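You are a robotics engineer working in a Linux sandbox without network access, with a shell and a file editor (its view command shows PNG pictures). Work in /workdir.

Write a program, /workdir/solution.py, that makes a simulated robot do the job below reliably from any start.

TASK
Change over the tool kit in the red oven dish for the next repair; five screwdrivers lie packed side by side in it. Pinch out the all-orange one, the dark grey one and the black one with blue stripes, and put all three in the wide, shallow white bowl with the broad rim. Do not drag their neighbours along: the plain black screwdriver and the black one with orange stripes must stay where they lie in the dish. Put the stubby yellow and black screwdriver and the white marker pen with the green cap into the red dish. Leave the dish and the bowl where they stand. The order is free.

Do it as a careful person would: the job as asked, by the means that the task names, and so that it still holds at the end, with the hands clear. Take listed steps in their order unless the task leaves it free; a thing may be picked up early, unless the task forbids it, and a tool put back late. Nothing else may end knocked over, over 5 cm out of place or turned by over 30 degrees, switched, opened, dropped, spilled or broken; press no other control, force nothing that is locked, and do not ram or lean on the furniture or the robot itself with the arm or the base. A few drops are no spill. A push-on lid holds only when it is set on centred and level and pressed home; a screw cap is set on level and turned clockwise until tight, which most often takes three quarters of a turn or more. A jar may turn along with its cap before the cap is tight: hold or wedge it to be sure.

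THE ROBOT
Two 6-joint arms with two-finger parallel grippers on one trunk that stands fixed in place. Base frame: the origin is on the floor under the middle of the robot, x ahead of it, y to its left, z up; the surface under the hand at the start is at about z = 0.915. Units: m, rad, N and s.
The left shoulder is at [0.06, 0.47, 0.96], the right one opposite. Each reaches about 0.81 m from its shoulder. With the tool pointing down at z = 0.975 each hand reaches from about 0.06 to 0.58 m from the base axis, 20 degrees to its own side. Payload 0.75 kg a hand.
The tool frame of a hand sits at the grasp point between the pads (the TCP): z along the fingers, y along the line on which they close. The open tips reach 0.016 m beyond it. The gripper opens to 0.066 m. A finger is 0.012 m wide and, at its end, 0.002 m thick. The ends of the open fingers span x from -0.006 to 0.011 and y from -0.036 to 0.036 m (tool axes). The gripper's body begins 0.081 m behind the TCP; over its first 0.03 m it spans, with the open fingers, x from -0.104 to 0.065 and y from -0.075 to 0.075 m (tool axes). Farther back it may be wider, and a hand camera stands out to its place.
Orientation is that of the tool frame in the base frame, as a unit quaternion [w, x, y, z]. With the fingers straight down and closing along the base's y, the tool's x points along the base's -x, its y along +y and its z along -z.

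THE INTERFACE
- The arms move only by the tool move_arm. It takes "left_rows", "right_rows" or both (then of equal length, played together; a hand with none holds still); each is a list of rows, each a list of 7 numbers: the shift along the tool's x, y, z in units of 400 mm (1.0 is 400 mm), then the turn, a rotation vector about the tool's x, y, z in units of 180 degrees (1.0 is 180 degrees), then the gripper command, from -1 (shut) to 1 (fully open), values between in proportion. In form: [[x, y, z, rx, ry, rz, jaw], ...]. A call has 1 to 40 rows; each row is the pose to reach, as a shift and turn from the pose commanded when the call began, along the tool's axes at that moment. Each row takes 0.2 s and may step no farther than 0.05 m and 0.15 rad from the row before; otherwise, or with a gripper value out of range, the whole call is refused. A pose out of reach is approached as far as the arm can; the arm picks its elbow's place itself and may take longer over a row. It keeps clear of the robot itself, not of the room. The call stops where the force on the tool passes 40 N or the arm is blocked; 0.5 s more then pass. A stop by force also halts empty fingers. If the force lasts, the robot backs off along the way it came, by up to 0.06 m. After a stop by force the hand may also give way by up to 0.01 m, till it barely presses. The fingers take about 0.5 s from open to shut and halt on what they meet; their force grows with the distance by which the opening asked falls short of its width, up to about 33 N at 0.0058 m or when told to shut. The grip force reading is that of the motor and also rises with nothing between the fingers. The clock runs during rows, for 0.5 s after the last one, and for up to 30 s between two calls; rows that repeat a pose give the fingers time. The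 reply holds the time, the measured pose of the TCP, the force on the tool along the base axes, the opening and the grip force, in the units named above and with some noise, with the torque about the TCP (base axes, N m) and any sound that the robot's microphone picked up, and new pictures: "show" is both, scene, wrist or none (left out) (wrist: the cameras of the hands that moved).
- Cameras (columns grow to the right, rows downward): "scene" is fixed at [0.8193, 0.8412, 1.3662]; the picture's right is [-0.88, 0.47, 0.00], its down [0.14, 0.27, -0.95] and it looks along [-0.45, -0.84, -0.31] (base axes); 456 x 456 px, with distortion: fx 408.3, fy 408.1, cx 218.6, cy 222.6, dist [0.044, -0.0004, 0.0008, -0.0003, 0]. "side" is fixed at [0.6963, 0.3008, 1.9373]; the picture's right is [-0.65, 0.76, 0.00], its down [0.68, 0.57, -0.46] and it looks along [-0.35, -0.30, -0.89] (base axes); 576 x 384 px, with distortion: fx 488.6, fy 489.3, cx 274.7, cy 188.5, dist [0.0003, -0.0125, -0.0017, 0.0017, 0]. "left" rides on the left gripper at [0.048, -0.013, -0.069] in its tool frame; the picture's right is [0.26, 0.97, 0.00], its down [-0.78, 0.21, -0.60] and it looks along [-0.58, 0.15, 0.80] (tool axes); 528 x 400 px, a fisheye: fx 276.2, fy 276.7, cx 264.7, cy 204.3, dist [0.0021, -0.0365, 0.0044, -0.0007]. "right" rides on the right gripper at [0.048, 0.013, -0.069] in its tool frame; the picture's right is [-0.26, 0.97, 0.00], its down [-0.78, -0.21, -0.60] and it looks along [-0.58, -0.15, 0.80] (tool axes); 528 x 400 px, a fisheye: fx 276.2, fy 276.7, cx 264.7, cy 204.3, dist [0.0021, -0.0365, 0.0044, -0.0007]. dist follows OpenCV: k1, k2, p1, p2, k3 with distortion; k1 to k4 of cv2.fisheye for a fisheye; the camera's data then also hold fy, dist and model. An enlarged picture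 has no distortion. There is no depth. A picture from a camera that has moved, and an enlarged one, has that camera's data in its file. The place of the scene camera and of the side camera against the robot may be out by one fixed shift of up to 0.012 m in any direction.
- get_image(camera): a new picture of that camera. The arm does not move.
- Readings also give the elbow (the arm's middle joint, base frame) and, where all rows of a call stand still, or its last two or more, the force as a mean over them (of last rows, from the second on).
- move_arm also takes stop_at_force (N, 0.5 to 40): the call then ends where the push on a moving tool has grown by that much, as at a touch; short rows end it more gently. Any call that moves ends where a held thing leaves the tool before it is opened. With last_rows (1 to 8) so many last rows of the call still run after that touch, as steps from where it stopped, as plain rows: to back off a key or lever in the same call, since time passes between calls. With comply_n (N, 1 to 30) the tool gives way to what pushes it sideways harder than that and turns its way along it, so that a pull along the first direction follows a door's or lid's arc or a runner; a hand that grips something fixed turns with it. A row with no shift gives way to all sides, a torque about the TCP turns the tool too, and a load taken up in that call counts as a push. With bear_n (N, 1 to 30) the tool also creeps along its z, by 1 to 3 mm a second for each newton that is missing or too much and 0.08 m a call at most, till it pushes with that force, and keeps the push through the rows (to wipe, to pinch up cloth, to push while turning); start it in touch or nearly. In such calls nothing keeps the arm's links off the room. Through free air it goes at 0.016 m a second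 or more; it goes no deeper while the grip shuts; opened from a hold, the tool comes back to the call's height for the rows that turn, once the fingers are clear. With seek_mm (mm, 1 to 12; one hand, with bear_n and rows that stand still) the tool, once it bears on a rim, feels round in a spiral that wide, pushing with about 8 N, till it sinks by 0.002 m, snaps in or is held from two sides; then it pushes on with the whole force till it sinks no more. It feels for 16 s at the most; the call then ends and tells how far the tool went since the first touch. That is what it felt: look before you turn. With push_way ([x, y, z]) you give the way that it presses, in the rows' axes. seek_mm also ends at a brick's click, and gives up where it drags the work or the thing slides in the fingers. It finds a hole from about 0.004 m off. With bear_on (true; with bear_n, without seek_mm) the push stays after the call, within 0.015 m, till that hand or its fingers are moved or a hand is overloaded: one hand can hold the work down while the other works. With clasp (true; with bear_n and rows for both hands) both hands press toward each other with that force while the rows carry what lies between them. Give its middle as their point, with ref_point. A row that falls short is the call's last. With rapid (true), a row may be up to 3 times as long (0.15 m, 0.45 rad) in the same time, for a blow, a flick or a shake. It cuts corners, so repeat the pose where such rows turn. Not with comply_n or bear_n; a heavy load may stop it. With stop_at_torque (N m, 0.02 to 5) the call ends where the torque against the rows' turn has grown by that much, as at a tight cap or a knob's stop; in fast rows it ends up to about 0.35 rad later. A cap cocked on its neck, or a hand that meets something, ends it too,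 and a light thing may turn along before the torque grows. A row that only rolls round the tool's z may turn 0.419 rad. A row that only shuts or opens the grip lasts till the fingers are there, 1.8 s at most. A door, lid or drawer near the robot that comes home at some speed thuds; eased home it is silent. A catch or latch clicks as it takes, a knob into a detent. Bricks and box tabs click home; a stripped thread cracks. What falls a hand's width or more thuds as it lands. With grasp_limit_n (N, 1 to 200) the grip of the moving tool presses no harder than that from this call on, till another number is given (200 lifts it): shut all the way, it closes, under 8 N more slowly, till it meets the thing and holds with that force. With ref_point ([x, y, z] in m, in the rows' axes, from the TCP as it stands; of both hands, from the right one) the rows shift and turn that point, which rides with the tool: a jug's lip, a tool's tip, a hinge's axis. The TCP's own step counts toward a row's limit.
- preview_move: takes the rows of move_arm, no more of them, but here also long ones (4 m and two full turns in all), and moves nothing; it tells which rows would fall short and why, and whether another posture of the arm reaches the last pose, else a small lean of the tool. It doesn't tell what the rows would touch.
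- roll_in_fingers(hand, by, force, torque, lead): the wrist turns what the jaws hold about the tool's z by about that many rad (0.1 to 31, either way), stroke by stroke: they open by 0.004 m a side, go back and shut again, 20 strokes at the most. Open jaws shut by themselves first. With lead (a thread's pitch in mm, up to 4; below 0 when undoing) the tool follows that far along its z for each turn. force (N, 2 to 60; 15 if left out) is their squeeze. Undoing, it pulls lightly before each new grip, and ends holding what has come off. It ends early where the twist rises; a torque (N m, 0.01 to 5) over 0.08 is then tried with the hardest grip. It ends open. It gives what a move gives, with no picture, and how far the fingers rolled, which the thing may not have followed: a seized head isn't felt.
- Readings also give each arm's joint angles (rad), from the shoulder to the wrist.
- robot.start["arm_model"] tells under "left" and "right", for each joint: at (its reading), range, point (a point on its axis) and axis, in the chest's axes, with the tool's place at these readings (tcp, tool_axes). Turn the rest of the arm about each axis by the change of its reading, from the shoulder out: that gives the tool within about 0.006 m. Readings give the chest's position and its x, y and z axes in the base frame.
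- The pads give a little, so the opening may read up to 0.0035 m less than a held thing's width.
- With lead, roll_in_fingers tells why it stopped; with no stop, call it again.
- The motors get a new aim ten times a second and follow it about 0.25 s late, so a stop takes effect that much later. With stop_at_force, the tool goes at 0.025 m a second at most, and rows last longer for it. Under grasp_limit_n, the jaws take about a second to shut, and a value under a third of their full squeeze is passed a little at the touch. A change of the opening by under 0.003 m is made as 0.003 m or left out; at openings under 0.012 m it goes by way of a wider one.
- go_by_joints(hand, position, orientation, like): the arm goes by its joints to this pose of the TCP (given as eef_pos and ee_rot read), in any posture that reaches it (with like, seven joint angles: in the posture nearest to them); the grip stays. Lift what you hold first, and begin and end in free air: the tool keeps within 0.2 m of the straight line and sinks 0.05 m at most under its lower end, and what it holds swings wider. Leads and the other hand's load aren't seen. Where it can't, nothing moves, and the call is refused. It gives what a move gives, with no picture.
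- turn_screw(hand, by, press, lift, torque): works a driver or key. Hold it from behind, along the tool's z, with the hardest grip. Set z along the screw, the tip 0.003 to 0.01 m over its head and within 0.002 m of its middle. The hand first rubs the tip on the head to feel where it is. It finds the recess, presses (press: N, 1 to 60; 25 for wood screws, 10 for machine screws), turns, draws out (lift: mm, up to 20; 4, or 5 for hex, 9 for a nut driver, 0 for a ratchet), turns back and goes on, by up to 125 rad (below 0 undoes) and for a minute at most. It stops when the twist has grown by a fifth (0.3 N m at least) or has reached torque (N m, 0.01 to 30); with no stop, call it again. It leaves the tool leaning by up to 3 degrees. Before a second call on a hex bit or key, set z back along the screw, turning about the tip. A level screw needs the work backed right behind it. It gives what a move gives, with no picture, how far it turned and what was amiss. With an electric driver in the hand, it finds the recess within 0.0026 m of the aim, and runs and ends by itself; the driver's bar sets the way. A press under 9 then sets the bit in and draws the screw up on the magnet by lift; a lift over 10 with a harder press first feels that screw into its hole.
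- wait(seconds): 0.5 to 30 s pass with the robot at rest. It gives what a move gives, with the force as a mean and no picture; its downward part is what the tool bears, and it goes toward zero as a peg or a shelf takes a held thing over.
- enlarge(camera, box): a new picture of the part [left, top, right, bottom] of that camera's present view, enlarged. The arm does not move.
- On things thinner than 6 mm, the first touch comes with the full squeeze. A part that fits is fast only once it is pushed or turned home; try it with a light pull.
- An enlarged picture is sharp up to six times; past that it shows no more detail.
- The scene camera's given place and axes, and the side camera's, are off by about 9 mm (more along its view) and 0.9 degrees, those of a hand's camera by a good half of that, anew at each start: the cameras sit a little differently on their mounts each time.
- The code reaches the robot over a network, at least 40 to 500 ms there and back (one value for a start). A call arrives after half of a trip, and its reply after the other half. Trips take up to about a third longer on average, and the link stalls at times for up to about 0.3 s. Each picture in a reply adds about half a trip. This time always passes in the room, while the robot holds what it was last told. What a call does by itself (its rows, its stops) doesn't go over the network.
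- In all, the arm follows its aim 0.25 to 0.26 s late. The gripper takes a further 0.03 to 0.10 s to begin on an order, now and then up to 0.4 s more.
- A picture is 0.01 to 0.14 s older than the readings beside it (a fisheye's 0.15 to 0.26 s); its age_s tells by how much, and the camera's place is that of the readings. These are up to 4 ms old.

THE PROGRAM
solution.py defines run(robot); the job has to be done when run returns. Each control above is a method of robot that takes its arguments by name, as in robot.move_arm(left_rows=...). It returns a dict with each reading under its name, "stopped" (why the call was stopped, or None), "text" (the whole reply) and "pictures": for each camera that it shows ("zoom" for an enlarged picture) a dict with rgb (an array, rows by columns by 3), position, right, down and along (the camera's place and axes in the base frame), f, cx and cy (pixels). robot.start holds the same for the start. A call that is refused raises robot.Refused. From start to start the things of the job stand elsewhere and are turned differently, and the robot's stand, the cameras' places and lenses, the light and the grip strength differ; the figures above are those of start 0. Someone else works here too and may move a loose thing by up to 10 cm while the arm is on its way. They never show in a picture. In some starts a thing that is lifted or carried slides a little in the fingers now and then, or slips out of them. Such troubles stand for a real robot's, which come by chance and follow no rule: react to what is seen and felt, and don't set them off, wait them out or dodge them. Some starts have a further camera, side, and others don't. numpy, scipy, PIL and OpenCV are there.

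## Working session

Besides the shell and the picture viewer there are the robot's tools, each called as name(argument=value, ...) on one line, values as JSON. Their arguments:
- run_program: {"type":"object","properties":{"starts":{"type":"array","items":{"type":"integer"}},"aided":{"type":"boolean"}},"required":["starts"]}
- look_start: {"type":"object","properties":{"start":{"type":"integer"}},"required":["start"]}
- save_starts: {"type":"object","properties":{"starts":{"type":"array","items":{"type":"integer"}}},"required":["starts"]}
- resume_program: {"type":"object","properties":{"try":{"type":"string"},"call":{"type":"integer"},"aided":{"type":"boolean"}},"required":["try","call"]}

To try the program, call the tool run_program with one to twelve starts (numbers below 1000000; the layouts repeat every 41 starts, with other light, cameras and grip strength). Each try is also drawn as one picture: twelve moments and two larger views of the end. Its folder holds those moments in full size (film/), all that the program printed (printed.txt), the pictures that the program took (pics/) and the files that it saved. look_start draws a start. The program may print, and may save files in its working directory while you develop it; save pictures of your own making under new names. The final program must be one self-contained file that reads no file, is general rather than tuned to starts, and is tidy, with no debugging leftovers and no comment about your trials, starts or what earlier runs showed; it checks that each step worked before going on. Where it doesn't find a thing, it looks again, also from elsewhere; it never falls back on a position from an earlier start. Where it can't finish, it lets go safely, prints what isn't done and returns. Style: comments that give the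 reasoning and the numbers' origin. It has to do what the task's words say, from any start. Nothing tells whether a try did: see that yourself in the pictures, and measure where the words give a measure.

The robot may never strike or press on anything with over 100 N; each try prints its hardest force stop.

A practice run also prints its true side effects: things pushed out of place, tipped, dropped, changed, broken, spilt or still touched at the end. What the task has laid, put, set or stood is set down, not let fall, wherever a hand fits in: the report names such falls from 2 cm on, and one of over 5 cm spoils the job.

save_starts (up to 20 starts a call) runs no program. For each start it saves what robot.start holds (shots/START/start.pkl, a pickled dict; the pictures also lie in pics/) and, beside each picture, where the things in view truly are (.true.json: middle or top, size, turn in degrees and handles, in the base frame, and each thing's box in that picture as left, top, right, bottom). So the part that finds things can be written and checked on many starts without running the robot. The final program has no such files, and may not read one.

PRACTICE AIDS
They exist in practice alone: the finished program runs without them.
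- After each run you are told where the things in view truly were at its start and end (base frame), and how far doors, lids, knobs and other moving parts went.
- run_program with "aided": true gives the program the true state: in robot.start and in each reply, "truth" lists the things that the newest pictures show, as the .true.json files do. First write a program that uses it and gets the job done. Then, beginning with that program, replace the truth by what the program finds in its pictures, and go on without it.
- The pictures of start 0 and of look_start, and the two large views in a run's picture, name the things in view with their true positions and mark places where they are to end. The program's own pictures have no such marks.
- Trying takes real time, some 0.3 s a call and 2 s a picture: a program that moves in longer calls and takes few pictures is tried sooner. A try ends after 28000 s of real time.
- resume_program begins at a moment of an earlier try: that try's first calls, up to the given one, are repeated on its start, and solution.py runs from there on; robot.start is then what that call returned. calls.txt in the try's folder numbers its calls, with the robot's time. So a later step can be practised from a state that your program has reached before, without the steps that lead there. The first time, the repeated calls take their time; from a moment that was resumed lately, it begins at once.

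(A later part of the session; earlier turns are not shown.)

```bash
cd /workdir && ls && wc -l src/*.py && cat tools/build.sh && cat src/a_head.py src/b_view.py
```

```text
__pycache__
pics
runs
shots
solution.py
src
start0
tools
view
  140 src/a_head.py
  135 src/b_view.py
  205 src/d_arm.py
  270 src/e_plan.py
  345 src/f_find.py
  262 src/g_scene.py
  297 src/h_job.py
 1654 total
#!/bin/sh
# build.sh [extra dev files...] : src/*.py (+ extras) -> solution.py
cd /workdir && cat src/*.py "$@" | python -c "
import sys; open('solution.py','w').write(sys.stdin.read().rstrip()+'\n')"
python -m py_compile solution.py && wc -l solution.py
"""Change over the tool kit in the red oven dish."""
from contextlib import contextmanager
from copy import copy
from dataclasses import dataclass
from functools import partial

import cv2
import numpy as np
from scipy.interpolate import interp1d
from scipy.spatial import ConvexHull
from scipy.spatial.transform import Rotation, Slerp

# ----------------------------------------------------------------------------------------------
# The things.  All sizes (m) are the things' own, measured on enlarged pictures of them.
# ----------------------------------------------------------------------------------------------

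TOP = 0.915                         # the work top, as the robot's description gives it
DISH_HALF = np.array([0.1463, 0.1063])      # inner edge of the red rim: half length, half width
DISH_CORNER = 0.032                 # corner radius of that edge
DISH_RIM = TOP + 0.060
DISH_FLOOR = TOP + 0.006
BOWL_RADIUS = 0.114
BOWL_RIM = TOP + 0.045
BOWL_PROFILE = ([0.049, 0.082, BOWL_RADIUS], [TOP + 0.008, TOP + 0.0405, BOWL_RIM])  # radius, z


@dataclass(frozen=True)
class Kind:
    """A round, long thing.  Stations run along its axis from the butt (0) to the tip."""
    name: str
    paint: str          # colour of the handle, or of the pen's cap
    mark: str           # colour of the ribs, or of the pen's plug
    stations: tuple
    radii: tuple
    balance: float      # station of the centre of mass
    grips: tuple        # (station, cost) of the places where it can be pinched

    @property
    def length(self):
        return self.stations[-1]

    def radius(self, station):
        return np.interp(station, self.stations, self.radii)


def screwdriver(name, paint, mark, length, handle, radius, packed=True):
    # All handles have one outline: butt, ribbed grip, waist and collar; then comes the shaft.
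    along = handle * np.array([0, 0.10, 0.55, 0.78, 0.90, 1.0])
    across = radius * np.array([0.65, 1, 1, 0.68, 0.85, 0.5])
    # Packed handles lie 4 to 6 mm apart, but the shafts 30 mm: just ahead of the collar the
    # fingers touch no neighbour.  The waist and the ribs are second best.
    grips = ((handle + 0.016, 0), (handle + 0.022, 1.5), (0.76 * handle, 4), (0.48 * handle, 5),
             (0.22 * handle, 5)) if packed else ((0.38 * handle, 0), (handle + 0.017, 4))
    return Kind(name, paint, mark, (*along, handle + 1e-4, length), (*across, 0.0026, 0.0026),
                0.35 * handle + 0.16 * length, grips)


ORANGE = screwdriver("all-orange screwdriver", "orange", "orange", 0.140, 0.085, 0.014)
GREY = screwdriver("dark grey screwdriver", "dark", None, 0.170, 0.095, 0.015)
BLUE = screwdriver("black screwdriver with blue stripes", "dark", "blue", 0.200, 0.100, 0.016)
BLACK = screwdriver("plain black screwdriver", "dark", None, 0.170, 0.095, 0.015)
STRIPED = screwdriver("black screwdriver with orange stripes", "dark", "orange", 0.195, 0.100, 0.014)
STUBBY = screwdriver("stubby screwdriver", "yellow", "dim", 0.090, 0.055, 0.016, packed=False)
PEN = Kind("marker pen", "green", "green", (0, 0.0865, 0.0885, 0.135),
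           (0.0085, 0.0085, 0.009, 0.009), 0.070, ((0.068, 0), (0.048, 2), (0.028, 5)))

TO_BOWL = (BLUE, GREY, ORANGE)      # the longest first, while the bowl is still empty
TO_DISH = (STUBBY, PEN)
TO_STAY = (BLACK, STRIPED)


@dataclass
class Lie:
    """How a thing lies: the middle of its butt end, and the unit vector from there to its tip."""
    butt: np.ndarray
    axis: np.ndarray

    def at(self, station):
        return self.butt + np.multiply.outer(station, self.axis)


# ----------------------------------------------------------------------------------------------
# Geometry
# ----------------------------------------------------------------------------------------------

UP = np.array([0.0, 0.0, 1.0])
DOWNWARD = np.diag([-1.0, 1.0, -1.0])       # the tool's axes with the fingers straight down


def unit(v):
    return v / (np.linalg.norm(v, axis=-1, keepdims=True) + 1e-12)


def ramp(x, zero, one):
    return np.clip((x - zero) / (one - zero), 0, 1)


def wrap(angle):
    return (angle + np.pi) % (2 * np.pi) - np.pi


def turn(rotvec):
    return Rotation.from_rotvec(rotvec).as_matrix()


def rotvec(matrix):
    return Rotation.from_matrix(matrix).as_rotvec()


def euler(order, *angles):
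    return Rotation.from_euler(order, np.stack(np.broadcast_arrays(*angles), -1)).as_matrix()


def direction(heading, slope=0.0):
    heading, slope = np.broadcast_arrays(heading, slope)
    return np.stack([np.cos(heading) * np.cos(slope), np.sin(heading) * np.cos(slope),
                     np.sin(slope)], -1)


def heading_of(v):
    return np.arctan2(v[..., 1], v[..., 0])


def grid(*axes):
    """Every combination of the values, as one flat array for each axis."""
    return [a.ravel() for a in np.meshgrid(*axes, indexing="ij")]


def in_dish_axes(dish, xy):
    """Points along and across the dish, which stands at dish = (x, y, heading)."""
    c, s = np.cos(dish[2]), np.sin(dish[2])
    return (xy[..., :2] - dish[:2]) @ np.array([[c, -s], [s, c]])


def outside_rim(dish, xy):
    """Distance of points from the inner edge of the dish's rim; below 0 inside."""
    q = np.abs(in_dish_axes(dish, xy)) - DISH_HALF + DISH_CORNER
    return np.linalg.norm(np.maximum(q, 0), axis=-1) + np.minimum(q.max(-1), 0) - DISH_CORNER


# ----------------------------------------------------------------------------------------------
# Pictures
# ----------------------------------------------------------------------------------------------

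class Camera:
    """A hand camera's fisheye lens at some pose; the columns of axes are right, down and along."""

    def __init__(self, picture, position, axes):
        self.picture, self.position, self.axes = picture, position, axes
        self.focal = np.array([picture["f"], picture["fy"]])
        self.centre = np.array([picture["cx"], picture["cy"]])

    def moved(self, rotation, shift, pivot):
        return Camera(self.picture, pivot + shift + rotation @ (self.position - pivot),
                      rotation @ self.axes)

    def project(self, points):
        q = (points - self.position) @ self.axes
        off_axis = np.hypot(q[..., 0], q[..., 1]) + 1e-9
        angle = np.arctan2(off_axis, q[..., 2])
        bent = angle * np.polyval([*self.picture["dist"][3::-1], 1], np.minimum(angle, 1.3) ** 2)
        return q[..., :2] * (bent / off_axis)[..., None] * self.focal + self.centre


def sample(image, pixels):
    """The image at these pixels (..., n, 2); NaN outside it."""
    flat = pixels.reshape(-1, pixels.shape[-2], 2).astype(np.float32)
    values = cv2.remap(image, flat[..., 0], flat[..., 1], cv2.INTER_LINEAR, borderValue=[np.nan] * 4)
    return values.reshape(pixels.shape[:-1] + image.shape[2:])


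def find_edges(image, pixels, normals, reach, contrast):
    """Search along each normal for where the image falls.  Returns the places and which are real."""
    steps = np.arange(-reach - 1, reach + 1.01, 0.5)
    profile = sample(image, pixels[:, None] + steps[:, None] * normals[:, None])
    fall = np.nan_to_num(profile[:, :-4] - profile[:, 4:]) / contrast
    steps = steps[2:-2]
    inner = fall[:, 1:-1]
    peak = (inner >= fall[:, :-2]) & (inner > fall[:, 2:]) & (inner > 1)
    # Of several edges the stronger one wins, and of two good ones the nearer.
    worth = np.log(np.maximum(inner, 1)) - 0.8 * np.abs(steps[1:-1]) / reach
    best = np.where(peak, worth, -9).argmax(1) + 1
    a, b, c = (fall[np.arange(len(best)), best + k] for k in (-1, 0, 1))
    offset = steps[best] + 0.25 * (a - c) / np.minimum(a - 2 * b + c, -1e-6)
    return pixels + np.clip(offset, -reach, reach)[:, None] * normals, peak.any(1)


def fit_outline(trace, image, contrast, start, prior, covariance, reaches):
    """Fit parameters so that an outline lies on the image's edges, held by a Gaussian prior.

    trace(x) gives two arrays of pixels: the outline's points, and for each a point a little
    farther along it, with the inside on the right.  Each reach (px) is one search for the edges.
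    Returns the parameters, their covariance and the share of the points that lie on an edge.
    """
    x, held = start.copy(), np.linalg.inv(covariance)
    for reach in reaches:
        pixels, ahead = trace(x)
        normals = unit(ahead - pixels) @ np.array([[0.0, -1.0], [1.0, 0.0]])
        edges, real = find_edges(image, pixels, normals, reach, contrast)
        miss = ((pixels - edges) * normals).sum(1)
        slopes = np.stack([((trace(x + 1e-5 * e)[0] - pixels) * normals).sum(1)
                           for e in np.eye(len(x))], 1) / 1e-5
        for _ in range(4):
            # Neighbouring points err together, so each counts as if it were 1.5 px unsure.
            weight = real / (1 + (3 * miss / reach) ** 2) ** 2 / max(1.5, reach / 2) ** 2
            information = held + slopes.T @ (weight[:, None] * slopes)
            step = np.linalg.solve(information, held @ (prior - x) - slopes.T @ (weight * miss))
            x, miss = x + step, miss + slopes @ step
    return x, np.linalg.inv(information), (real & (np.abs(miss) < 1.2)).mean()


# One finger's hull in the tool's axes, y counted outward from the opening: four corners of the
# tip, four at the knuckle.  Fitted to the outlines of the fingers in the hand cameras' pictures.
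FINGER = np.array([[0.0086, 0, 0.016], [0.0086, 0.0018, 0.016],
                   [-0.0013, 0, 0.016], [-0.0013, 0.0018, 0.016],
                   [0.019, 0.0049, -0.035], [0.019, 0.0229, -0.035],
                   [-0.019, 0.0049, -0.035], [-0.012, 0.0229, -0.035]])
PADS = np.array([0.0037, 0, 0.007])     # the middle of where the pads meet a thing

# Corners of the hand (tool axes), measured on enlarged pictures of it: the rail and its back
# plate, the camera on the near side and the bracket on the far side.
HAND = np.array(
    [(x, y, z) for x, z in ((-0.015, -0.069), (0.022, -0.069), (-0.024, -0.09), (0.034, -0.09))
     for y in np.linspace(-0.075, 0.075, 11)]
    + [(x, y, z) for x, z in ((0.046, -0.076), (0.058, -0.067), (0.067, -0.079),
                              (-0.058, -0.11), (-0.098, -0.093), (-0.107, -0.116))
       for y in np.linspace(-0.024, 0.024, 5)])
KNUCKLE = np.array([(x, y, -0.044) for x in (-0.022, -0.005, 0.013, 0.03) for y in (0.005, 0.028)])


def fingers(points, opening):
    """Points of one finger, placed on both; for several openings, one set for each."""
    one = points + np.multiply.outer(opening, [[0, 0.5, 0]])
    return np.concatenate([one, one * [1, -1, 1]], -2)


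def finger_outline(camera, opening):
    """Points on the fingers' straight edges as this camera (in the tool's axes) sees them."""
    points, ahead = [], []
    for corners in np.split(fingers(FINGER, opening), 2):
        q = (corners - camera.position) @ camera.axes
        hull = cv2.convexHull((1000 * q[:, :2] / q[:, 2:]).astype(np.float32), returnPoints=False)
        for a, b in zip(hull[:, 0], np.roll(hull[:, 0], -1)):
            if min(a, b) < 4:
                count = int(np.linalg.norm(corners[b] - corners[a]) / 0.0012) + 1
                share = (np.arange(count)[:, None] + 0.5) / count
                points.append(corners[a] + share * (corners[b] - corners[a]))
                ahead.append(points[-1] + 0.001 * unit(corners[b] - corners[a]))
    return np.concatenate(points), np.concatenate(ahead)


def dish_rim(dish):
    """Points round the inner edge of the dish's rim, clockwise from above."""
    straight = DISH_HALF - DISH_CORNER
    arc = np.linspace(0, np.pi / 2, 11)
    quarter = np.concatenate([
        np.c_[np.full(14, DISH_HALF[0]), np.linspace(0.003, straight[1], 14, endpoint=False)],
        straight + DISH_CORNER * direction(arc)[:, :2],
        np.c_[np.linspace(0.003, straight[0], 22, endpoint=False)[::-1], np.full(22, DISH_HALF[1])]])
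    half = np.concatenate([quarter, (quarter * [-1, 1])[::-1]])
    ring = np.concatenate([half, -half])[::-1]
    c, s = np.cos(dish[2]), np.sin(dish[2])
    return np.c_[dish[:2] + ring @ np.array([[c, s], [-s, c]]), np.full(len(ring), DISH_RIM)]


def bowl_rim(bowl):
    """Points round the outer edge of the bowl, clockwise from above."""
    return np.r_[bowl, BOWL_RIM] + BOWL_RADIUS * direction(-np.arange(120) * np.pi / 60)


def ring_trace(camera, ring):
    pixels = camera.project(ring)
    return pixels, pixels + np.roll(pixels, -1, 0) - np.roll(pixels, 1, 0)
```

```bash
cd /workdir && cat src/d_arm.py src/e_plan.py
```

```text
# ----------------------------------------------------------------------------------------------
# The arms
# ----------------------------------------------------------------------------------------------

FULL_OPENING = 0.066
# Half the dead band (rad) that friction leaves in each joint, shoulder to wrist; measured by
# reversing one joint at a time, and taken a little low so that feeding it forward cannot overshoot.
DEAD_BAND = np.array([0.003, 0.016, 0.007, 0.005, 0.004, 0.004])
TOOL_IN_FLANGE = np.array([[0.0, 0, 1], [0, 1, 0], [-1, 0, 0]])


class Setback(Exception):
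    """A step has not worked."""


class Missing(Setback):
    """Something was sought everywhere in vain."""


class Arm:
    """One arm with its gripper.  Its poses are true ones: the reading plus what pictures add."""

    def __init__(self, robot, side):
        self.robot, self.side = robot, side
        model = robot.start["arm_model"][side]
        points = np.array(model["point"])
        self.shoulder = points[1] + robot.start["chest position"]
        self.upper, self.fore, self.hand = np.linalg.norm(
            [points[3] - points[1], points[5] - points[3], model["tcp"] - points[5]], axis=1)
        self.error = np.zeros(6)        # true pose less the reading: turn about the TCP, shift
        self.mount = np.zeros(6)        # the same for the camera on the hand, in the tool's axes
        self.jaw = FULL_OPENING
        self.load = self.hold = None    # the kind of thing in the fingers, and how they hold it
        self.errand = None              # the grasp or release that it is on its way to
        self.snags = []                 # those that it has failed at
        self.take(robot.start)
        self.aim = self.read            # what was last commanded; rows count from it
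        self.play = np.zeros(6)         # where each joint is in its dead band, -1 to 1

    def take(self, reply):
        w, x, y, z = reply[self.side + "_ee_rot"]
        self.read = (np.array(reply[self.side + "_eef_pos"]),
                     Rotation.from_quat([x, y, z, w]).as_matrix())
        self.opening = reply[self.side + "_opening"]
        self.reply = reply

    @property
    def pose(self):
        return self.read[0] + self.error[3:], turn(self.error[:3]) @ self.read[1]

    def as_read(self, position, axes):
        return position - self.error[3:], turn(-self.error[:3]) @ axes

    def camera(self, picture, mount=None):
        """The camera of a picture just taken, in the tool's axes."""
        mount = self.mount if mount is None else mount
        position, axes = self.read
        u, _, v = np.linalg.svd(np.stack([picture[k] for k in ("right", "down", "along")], 1))
        return Camera(picture, axes.T @ (picture["position"] - position) + mount[3:],
                      turn(mount[:3]) @ axes.T @ u @ v)

    def find_mount(self, picture):
        """Measure how the camera sits on the hand from the black fingers' outlines in its picture."""
        dark = -np.minimum(picture["rgb"].max(2), 140).astype(np.float32)
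        for reaches in ((30, 20, 12), (6, 4, 3)):
            outline = finger_outline(self.camera(picture), self.opening)
            # The description gives the camera's errors as about 0.5 degrees and 5 mm in all.
            self.mount = fit_outline(
                lambda x: [self.camera(picture, x).project(points) for points in outline], dark, 20,
                self.mount, np.zeros(6), np.diag(np.repeat([0.006, 0.004], 3) ** 2), reaches)[0]

    def joints(self, position, axes):
        """Heading and rise of the upper arm, bend of the elbow, and the wrist's three angles."""
        wrist = position - self.hand * axes[..., 2] - self.shoulder
        heading = heading_of(wrist)
        span = (wrist ** 2).sum(-1) - self.upper ** 2 - self.fore ** 2
        bend = np.arccos(np.clip(span / (2 * self.upper * self.fore), -1, 1))
        rise = (np.arctan2(wrist[..., 2], np.hypot(wrist[..., 0], wrist[..., 1]))
                + np.arctan2(self.fore * np.sin(bend), self.upper + self.fore * np.cos(bend)))
        rest = euler("ZY", heading, bend - rise).swapaxes(-1, -2) @ axes @ TOOL_IN_FLANGE.T
        return np.stack([heading, rise, bend, np.arctan2(rest[..., 1, 0], -rest[..., 2, 0]),
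                         np.arccos(np.clip(rest[..., 0, 0], -1, 1)),
                         np.arctan2(rest[..., 0, 1], rest[..., 0, 2])], -1)

    def pose_at(self, joints):
        heading, rise, bend, *wrist = joints.T
        axes = euler("ZY", heading, bend - rise) @ euler("XYX", *wrist) @ TOOL_IN_FLANGE
        return (self.shoulder + self.upper * direction(heading, rise)
                + self.fore * direction(heading, rise - bend) + self.hand * axes[..., 2]), axes

    def strain(self, position, axes):
        """0 for an easy pose, 1 at the limit of the arm, more beyond it."""
        _, _, bend, twist, pitch, roll = self.joints(*self.as_read(position, axes)).T
        # With the elbow bent by under 0.25 rad the arm is within 5 mm of being stretched out, and
        # below about 0.6 rad the joints' friction alone can read as 40 N and stop a move.
        # The wrist's pitch ends at 2.2 rad, its rolls at 3.05; at a pitch of 0 it flips over.
        return np.max([(0.85 - bend) / 0.6, (pitch - 1.85) / 0.27, (0.6 - pitch) / 0.3,
                       (np.abs(roll) - 2.6) / 0.33, (np.abs(twist) - 1.5) / 0.6, 0 * bend], axis=0)

    def eased(self, position, axes, lean, back, strain=0.4):
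        """The nearest pose with no more than this strain.

        The fingers may lean outward and the hand may be drawn in, by up to lean and back.
        """
        outward = direction(heading_of(position - self.shoulder))
        lean, back = grid(np.linspace(0, lean, 15), np.linspace(0, back, 15))
        position = position - np.outer(back, outward)
        axes = turn(np.outer(lean, np.cross(outward, UP))) @ axes
        best = (30 * np.maximum(self.strain(position, axes) - strain, 0) + lean + 8 * back).argmin()
        return position[best], axes[best]

    def above(self, position, axes, height):
        """The pose that much higher.  Among things the hand rises steeply and keeps its lean."""
        return self.eased(position + height * UP, axes, 5 * max(height - 0.035, 0), 0.6 * height,
                          max(0.4, self.strain(position, axes)))

    def send(self, positions, axes, **options):
        """Command these poses, in rows within the robot's limits.  False if it stopped the call."""
        positions = np.r_[[self.aim[0]], positions]
        turns = Rotation.from_matrix(np.r_[[self.aim[1]], axes])
        count = np.maximum(np.linalg.norm(np.diff(positions, axis=0), axis=1) / 0.048,
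                           (turns[:-1].inv() * turns[1:]).magnitude() / 0.14).astype(int) + 1
        due, rows = np.r_[0, count.cumsum()], np.arange(1, count.sum() + 1)
        positions, axes = interp1d(due, positions, axis=0)(rows), Slerp(due, turns)(rows).as_matrix()
        for first in range(0, len(positions), 20):      # 20 rows turn by well under half a turn
            p, r = positions[first:first + 20], axes[first:first + 20]
            rows = np.c_[(p - self.aim[0]) @ self.aim[1] / 0.4, rotvec(self.aim[1].T @ r) / np.pi,
                         np.full(len(p), 2 * self.jaw / FULL_OPENING - 1)]
            try:
                self.take(self.robot.move_arm(**{self.side + "_rows": rows.tolist()}, **options))
            except self.robot.Refused as refusal:
                self.fail(f"a move was refused: {refusal}")
            self.aim = p[-1], r[-1]
            # A joint trails its command by 0.06 rad at most; beyond that, the row fell short.
            lag = np.abs(self.joints(*self.aim) - self.joints(*self.read)).max()
            if self.reply["stopped"] or lag > 0.09:
                self.aim, self.play = self.read, np.zeros(6)
            if self.is_bereft():
                raise Setback(f"the {self.load.name} slipped out")
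            if self.reply["stopped"]:
                return False
        return True

    def fail(self, why):
        if self.errand:
            self.snags.append(self.errand)
        raise Setback(why)

    def is_bereft(self):
        """Whether the fingers have closed up where they should hold something."""
        return self.load is not None and self.opening < 0.001

    def swing(self, position, axes, step, feed):
        """Go to a pose (as read) with all joints turning evenly, which keeps them in their ranges.

        Over some centimetres that is a straight line; a long way is kept from sagging.  Where a
        joint reverses, its dead band is taken up too.
        """
        before = self.joints(*self.read)
        change, lag = self.joints(position, axes) - before, self.joints(*self.aim) - before
        rows = int(max(np.linalg.norm(position - self.read[0]) / step, np.abs(change).max() / 0.11)) + 1
        way, leans = self.pose_at(before + np.outer(np.arange(1, rows + 1) / rows, change))
        way[:, 2] = np.maximum(way[:, 2], min(self.read[0][2], position[2]))
        play, aims = self.play, []
        for joints in self.joints(way, leans):
            play = np.clip(play + (joints - before) / 0.002, -1, 1)
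            aims.append(joints + lag + feed * DEAD_BAND * (play - self.play))
            before = joints
        self.play = play
        return self.send(*self.pose_at(np.array(aims)))

    def move(self, position, axes, step=0.03, within=0.03):
        """Go to a true pose, in rows of this step, and correct till the reading is that near it."""
        miss = np.inf
        for feed in (1, 0.8, 0.5, 0.3):
            # Friction alone can stop a move by force; unlike a thing, it lets the next one get on.
            whole = self.swing(*self.as_read(position, axes), step, feed)
            before, off = miss, self.pose[0] - position
            miss = np.linalg.norm(off)
            if miss < (within if whole else 0.012):
                return
            # Where a correction gains nothing, another would only press harder on what is below.
            if miss > max(0.8 * before, before - 0.01) and (miss > 0.012 or off[2] > 0.7 * miss):
                break
        if miss > max(within, 0.012):
            self.fail(f"the {self.side} hand did not get to its place")

    def set_jaw(self, opening):
        self.jaw = float(np.clip(opening, 0, FULL_OPENING))
        for _ in range(3):      # a stop by force halts the fingers too
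            if self.send(self.aim[0][None], self.aim[1][None]):
                break

    def viewpoint(self, place, distance):
        """The pose that shows a place from that far, as upright as the arm's reach allows.

        The middle of the camera's free view, above the fingertips, is 8 degrees off the fingers.
        """
        lean = np.radians(np.arange(0, 56, 5))
        axes = euler("ZY", heading_of(place - self.shoulder), -lean) @ DOWNWARD
        position = place - axes @ [-0.14 * distance, 0, distance]
        best = (4 * self.strain(position, axes) ** 2 + lean).argmin()
        return position[best], axes[best]


# ----------------------------------------------------------------------------------------------
# Planning: where the hand fits, and where a thing comes to rest
# ----------------------------------------------------------------------------------------------

def surface(dish, bowl, things, xy):
    """Height at these places of the top, the dish, the bowl, or a thing that lies there."""
    # The dish's wall leans out by 12 mm and is 4 mm thick; a handle juts 29 mm from each end.
    xy, out = xy[..., :2], outside_rim(dish, xy)
    along, across = np.moveaxis(np.abs(in_dish_axes(dish, xy)), -1, 0)
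    handle = (along < DISH_HALF[0] + 0.029) & (across < 0.068)
    wall = np.interp(out, [-0.018, -0.011, 0], [DISH_FLOOR, DISH_FLOOR + 0.007, DISH_RIM])
    well = np.interp(np.linalg.norm(xy - bowl, axis=-1), *BOWL_PROFILE, right=TOP)
    height = np.maximum(np.where((out < 0.004) | handle, wall, TOP), well)
    for kind, lie in things.items():
        flat, offset = lie.axis[:2], xy - lie.butt[:2]
        station = offset @ flat / max(flat @ flat, 0.05)
        rise = kind.radius(station) ** 2 - (offset @ unit(flat[::-1] * [1, -1])) ** 2
        crest = lie.butt[2] + station * lie.axis[2] + np.sqrt(np.abs(rise))
        covered = (rise > 0) & (station > 0) & (station < kind.length)
        height = np.where(covered, np.maximum(height, crest), height)
    return height


def floor_under(height_at, kind, middle, heading, count, degrees, spare=0.0):
    """Stations counted from the centre of mass at middle, and the lowest the axis can be at each.

    The underside is probed at so many stations, and at these angles from straight down.
    """
    station, angle = np.linspace(0, kind.length, count), np.radians(degrees)
    ahead, radius = station - kind.balance, kind.radius(station)[:, None]
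    along, aside = (direction(heading + a)[:, None, None] for a in (0, np.pi / 2))
    points = (middle[:, None, None] + ahead[:, None, None] * along
              + ((radius + spare) * np.sin(angle))[..., None] * aside)
    return ahead, (height_at(points) + radius * np.cos(angle)).max(-1)


def level_at(ahead, floor, slope):
    """Height of the centre of mass at which a thing, lowered at this slope, first touches.

    ahead are stations counted from that centre, floor the lowest that the axis can be at each.
    """
    return (floor - np.multiply.outer(np.tan(slope), ahead)).max(-1)


def settle(ahead, floor):
    """The slope at which the centre of mass gets lowest, and its height then."""
    slopes = np.radians(np.arange(-24, 25, 2))
    levels = np.stack([level_at(ahead, floor, slope) for slope in slopes], -1)
    return slopes[levels.argmin(-1)], levels.min(-1)


class Relief:
    """The height of all that is known to stand on the top, in a square round some place."""
    CELL = 0.001
    HALF = 0.27
    MARGINS = (-3, 0, 2, 4, 7, 11, 16)      # mm

    def __init__(self, centre, height_at):
        self.corner = centre[:2] - self.HALF
        line = np.arange(0, 2 * self.HALF, self.CELL)
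        xy = self.corner + np.stack(np.meshgrid(line, line, indexing="ij"), -1)
        self.height = height_at(xy).astype(np.float32)
        self.grown = []
        for margin in self.MARGINS:
            disc = cv2.getStructuringElement(cv2.MORPH_ELLIPSE, (2 * abs(margin) + 1,) * 2)
            outer, spread = (np.maximum, cv2.dilate) if margin > 0 else (np.minimum, cv2.erode)
            self.grown.append(outer(self.height + margin * 0.001, spread(self.height, disc)))

    def cells(self, points):
        index = np.clip(np.rint((points[..., :2] - self.corner) / self.CELL).astype(int),
                        0, len(self.height) - 1)
        return index[..., 0], index[..., 1]

    def height_at(self, points):
        return self.height[self.cells(points)]

    def room(self, points):
        """How many of the margins each point keeps; 0 if it is deep inside something."""
        cells = self.cells(points)
        return sum(points[..., 2] > grown[cells] for grown in self.grown)


FINGER_SKIN = np.concatenate([FINGER[:4] + share * (FINGER[4:] - FINGER[:4])
                              for share in (0, 0.12, 0.25, 0.4, 0.6, 0.8, 1)])
FINGER_SKIN = np.concatenate([FINGER_SKIN, (FINGER_SKIN[1::4] + FINGER_SKIN[3::4]) / 2])


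def crowding(relief, position, axes, opening):
    """Cost of how near the hand comes to other things in each pose.

    The fingertips are placed to about 2 mm; farther back the hand's unknown lean adds to that.
    """
    cost = 0
    for points, prices in ((fingers(FINGER_SKIN, opening), (70, 18, 5, 1, 0, 0, 0, 0)),
                           (fingers(KNUCKLE, opening), (200, 90, 30, 12, 5, 2, 0.5, 0)),
                           (HAND, (300, 120, 60, 25, 10, 4, 1, 0))):
        placed = position[:, None] + points @ axes.swapaxes(1, 2)
        price = np.array(prices)[relief.room(placed)]
        cost = cost + price.max(1) + price.mean(1)
    return cost


def strain_cost(arm, position, axes):
    """Cost of how hard each pose is for the arm; one like a pose that has failed is shunned."""
    strain = np.maximum(arm.strain(position, axes), arm.strain(position + 0.015 * UP, axes))
    cost = np.where(strain < 1, 10 * strain ** 2, np.inf)
    for snag in arm.snags:
        cost += 12 * ((np.linalg.norm(position - snag.position, axis=1) < 0.03)
                      & (np.linalg.norm(rotvec(axes @ snag.axes.T), axis=1) < 0.3))
    return cost


def thing_axes(heading, slope, roll):
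    """Axes whose x is the thing's axis and whose z is up, rolled about the thing."""
    return euler("ZYX", heading, -slope, roll)


@dataclass
class Hold:
    """A thing in the fingers: its axes (see thing_axes) and its butt, in the tool's axes."""
    axes: np.ndarray
    butt: np.ndarray
    width: float        # of the thing between the pads

    def tool_pose(self, butt, axes):
        tool = axes @ self.axes.T
        return butt - tool @ self.butt, tool

    def lie(self, position, axes):
        return Lie(position + axes @ self.butt, axes @ self.axes[:, 0])

    def gap(self, kind, points):
        """Least distance from the thing's surface to these points (tool axes)."""
        q = (points - self.butt) @ self.axes
        beyond = q[:, 0] - np.clip(q[:, 0], 0, kind.length)
        aside = np.hypot(q[:, 1], q[:, 2]) - kind.radius(q[:, 0])
        return np.where(beyond == 0, aside, np.hypot(beyond, np.maximum(aside, 0))).min()


def make_hold(kind, station, pitch, flipped, share):
    """The fingers lean toward the butt by pitch; the camera is over the tip unless flipped."""
    tool = euler("YZ", pitch, np.pi * (not flipped)) @ DOWNWARD
    # At its full share the axis is pinched 9 mm above the fingertips, or as deep as leaves them
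    # 2.5 mm over the floor.  A screwdriver rests on its collar, so its shaft is a quarter lower.
    height = max(kind.radii) * (1 if kind.radius(station) > 0.005 else 0.78)
    depth = min(0.009, (height - 0.0025 - 0.005 * abs(np.sin(pitch))) / np.cos(pitch))
    pinch = np.array([PADS[0], 0, 0.016 - share * depth])
    width = 2 * kind.radius(station + np.array([-0.008, 0, 0.008])).max()
    return Hold(tool.T, pinch - station * tool.T[:, 0], width)


@dataclass
class Spots:
    """Ways to set a thing down: where its butt is and its axes at the release, with a cost."""
    butt: np.ndarray
    axes: np.ndarray
    cost: np.ndarray


def spots_from(relief, kind, middle, heading, cost, spare, keep=260):
    """Let the thing settle at each place, and list releases at and near that resting pose."""
    probes = (relief.height_at, kind, middle, heading, 36, [-80, -55, -28, 0, 28, 55, 80])
    ahead, floor = floor_under(*probes)
    slope, level = settle(ahead, floor)
    wide = floor_under(*probes, spare)[1]
    cost = cost + 1000 * (level - level.min()) + 200 * (level_at(ahead, wide, slope) - level)
    best = np.argsort(cost)[:keep]
    i, tip, lift, roll = grid(best, np.radians([-15, -10, -5, 0, 5]), [0, 0.007],
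                              np.radians(np.arange(-30, 31, 10)))
    release = level_at(ahead, floor[i], slope[i] + tip) + lift
    axes = thing_axes(heading[i], slope[i] + tip, roll)
    butt = np.c_[middle[i, :2], release] - kind.balance * axes[:, :, 0]
    sink = release - level[i]
    return Spots(butt, axes, cost[i] + 250 * sink + 15000 * sink ** 2 + 3 * roll ** 2)


def bowl_spots(relief, kind, bowl, aside):
    """The handle goes down into the well, as far across as leaves least of the shaft outside."""
    heading, back, side = grid(np.radians(np.arange(0, 360, 10)), np.arange(0.02, 0.061, 0.01),
                               np.arange(-0.04, 0.041, 0.01))
    middle = (np.r_[bowl, 0] + (kind.balance - back)[:, None] * direction(heading)
              + side[:, None] * direction(heading + np.pi / 2))
    cost = 100 * (0.06 - back) + 100 * np.abs(np.abs(side) - aside)
    return spots_from(relief, kind, middle, heading, cost, 0.002, keep=1000)


def dish_spots(relief, kind, dish, source):
    """Flat on the dish's floor, in the half nearer the source: the other is kept for the next thing."""
    heading, along, across = grid(dish[2] + np.radians(np.arange(0, 360, 15)),
                                  np.arange(-0.11, 0.111, 0.02), np.arange(-0.075, 0.076, 0.0125))
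    middle = (np.r_[dish[:2], 0] + along[:, None] * direction(dish[2])
              + across[:, None] * direction(dish[2] + np.pi / 2))
    cost = 40 * np.abs(along - 0.06 * np.sign(in_dish_axes(dish, source)[0]))
    return spots_from(relief, kind, middle, heading, cost, 0.016, keep=400)


@dataclass
class Move:
    """A pose of the tool at which it takes a thing or lets go of it, with the fingers this open."""
    cost: float
    position: np.ndarray = None
    axes: np.ndarray = None
    opening: float = None
    hold: Hold = None


def best_release(arm, relief, hold, spots, planned=None):
    """The cheapest of the spots for this hold; a release that was planned before is kept to."""
    position, axes = hold.tool_pose(spots.butt, spots.axes)
    span = np.linalg.norm(position - arm.hand * axes[:, :, 2] - arm.shoulder, axis=1)
    near = np.flatnonzero(span < arm.upper + arm.fore + 0.01)
    if not len(near):
        return Move(np.inf)
    cost = spots.cost[near] + strain_cost(arm, position[near], axes[near])
    if planned:
        cost += (5 * np.linalg.norm(rotvec(axes[near] @ planned.axes.T), axis=1)
                 + 30 * np.linalg.norm(position[near] - planned.position, axis=1))
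    order = np.argsort(cost)[:1500]
    near, opening = near[order], hold.width + 0.012
    cost = cost[order] + crowding(relief, position[near], axes[near], opening)
    best = near[cost.argmin()]
    return Move(cost.min(), position[best], axes[best], opening, hold)


def best_grasp(arm, relief, hold, lie):
    """The cheapest roll about the thing, and opening, with which to take it in this hold."""
    roll, spare = grid(np.radians(np.arange(-36, 37, 6)), [0.010, 0.006, 0.003, 0.001])
    position, axes = hold.tool_pose(
        lie.butt, thing_axes(heading_of(lie.axis), np.arcsin(lie.axis[2]), roll))
    opening = hold.width + 2 * spare
    cost = (np.interp(spare, [0.001, 0.003, 0.006, 0.010], [12, 6, 1.5, 0]) + 8 * roll ** 2
            + strain_cost(arm, position, axes))
    # The camera sees the pads 30 degrees off the fingers; at a flat angle it measures less well.
    cost += 14 * ramp(np.arccos(-axes[:, 2] @ direction(np.pi, np.radians(60))), 0.65, 1.2)
    if np.isfinite(cost.min()):
        cost = cost + crowding(relief, position, axes, opening)
    best = cost.argmin()
    return Move(cost[best], position[best], axes[best], opening[best], hold)


def grasps(arm, relief, kind, lie):
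    """The best grasp for each way to hold the thing."""
    for station, price in kind.grips:
        for pitch, flipped in zip(*grid(np.radians(np.arange(-45, 46, 5)), [False, True])):
            options = []
            for share, shallow in ((1, 0), (0.6, 4)):
                hold = make_hold(kind, station, pitch, flipped, share)
                # Only the pads may touch the thing: not the camera, nor a finger's flank.
                # That must still be so if they come down 5 mm nearer to the handle than planned.
                amiss = make_hold(kind, station - 0.005, pitch, flipped, share)
                if (hold.gap(kind, HAND) > 0.010
                        and amiss.gap(kind, fingers(FINGER_SKIN, amiss.width)) > -0.001):
                    options.append(best_grasp(arm, relief, hold, lie))
                    options[-1].cost += price + shallow + 3 * pitch ** 2
            if options:
                yield min(options, key=lambda move: move.cost)


def best_transfer(arms, source, kind, lie, goal, spots):
    """The arm and grasp that cost least with their release; source and goal are Reliefs."""
    least, best = np.inf, (None, None)
    if len(spots.cost):
        options = [(grasp, arm) for arm in arms for grasp in grasps(arm, source, kind, lie)]
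        for grasp, arm in sorted(options, key=lambda option: option[0].cost):
            if grasp.cost + spots.cost.min() >= least:
                break
            cost = grasp.cost + best_release(arm, goal, grasp.hold, spots).cost
            if cost < least:
                least, best = cost, (arm, grasp)
    return best
```

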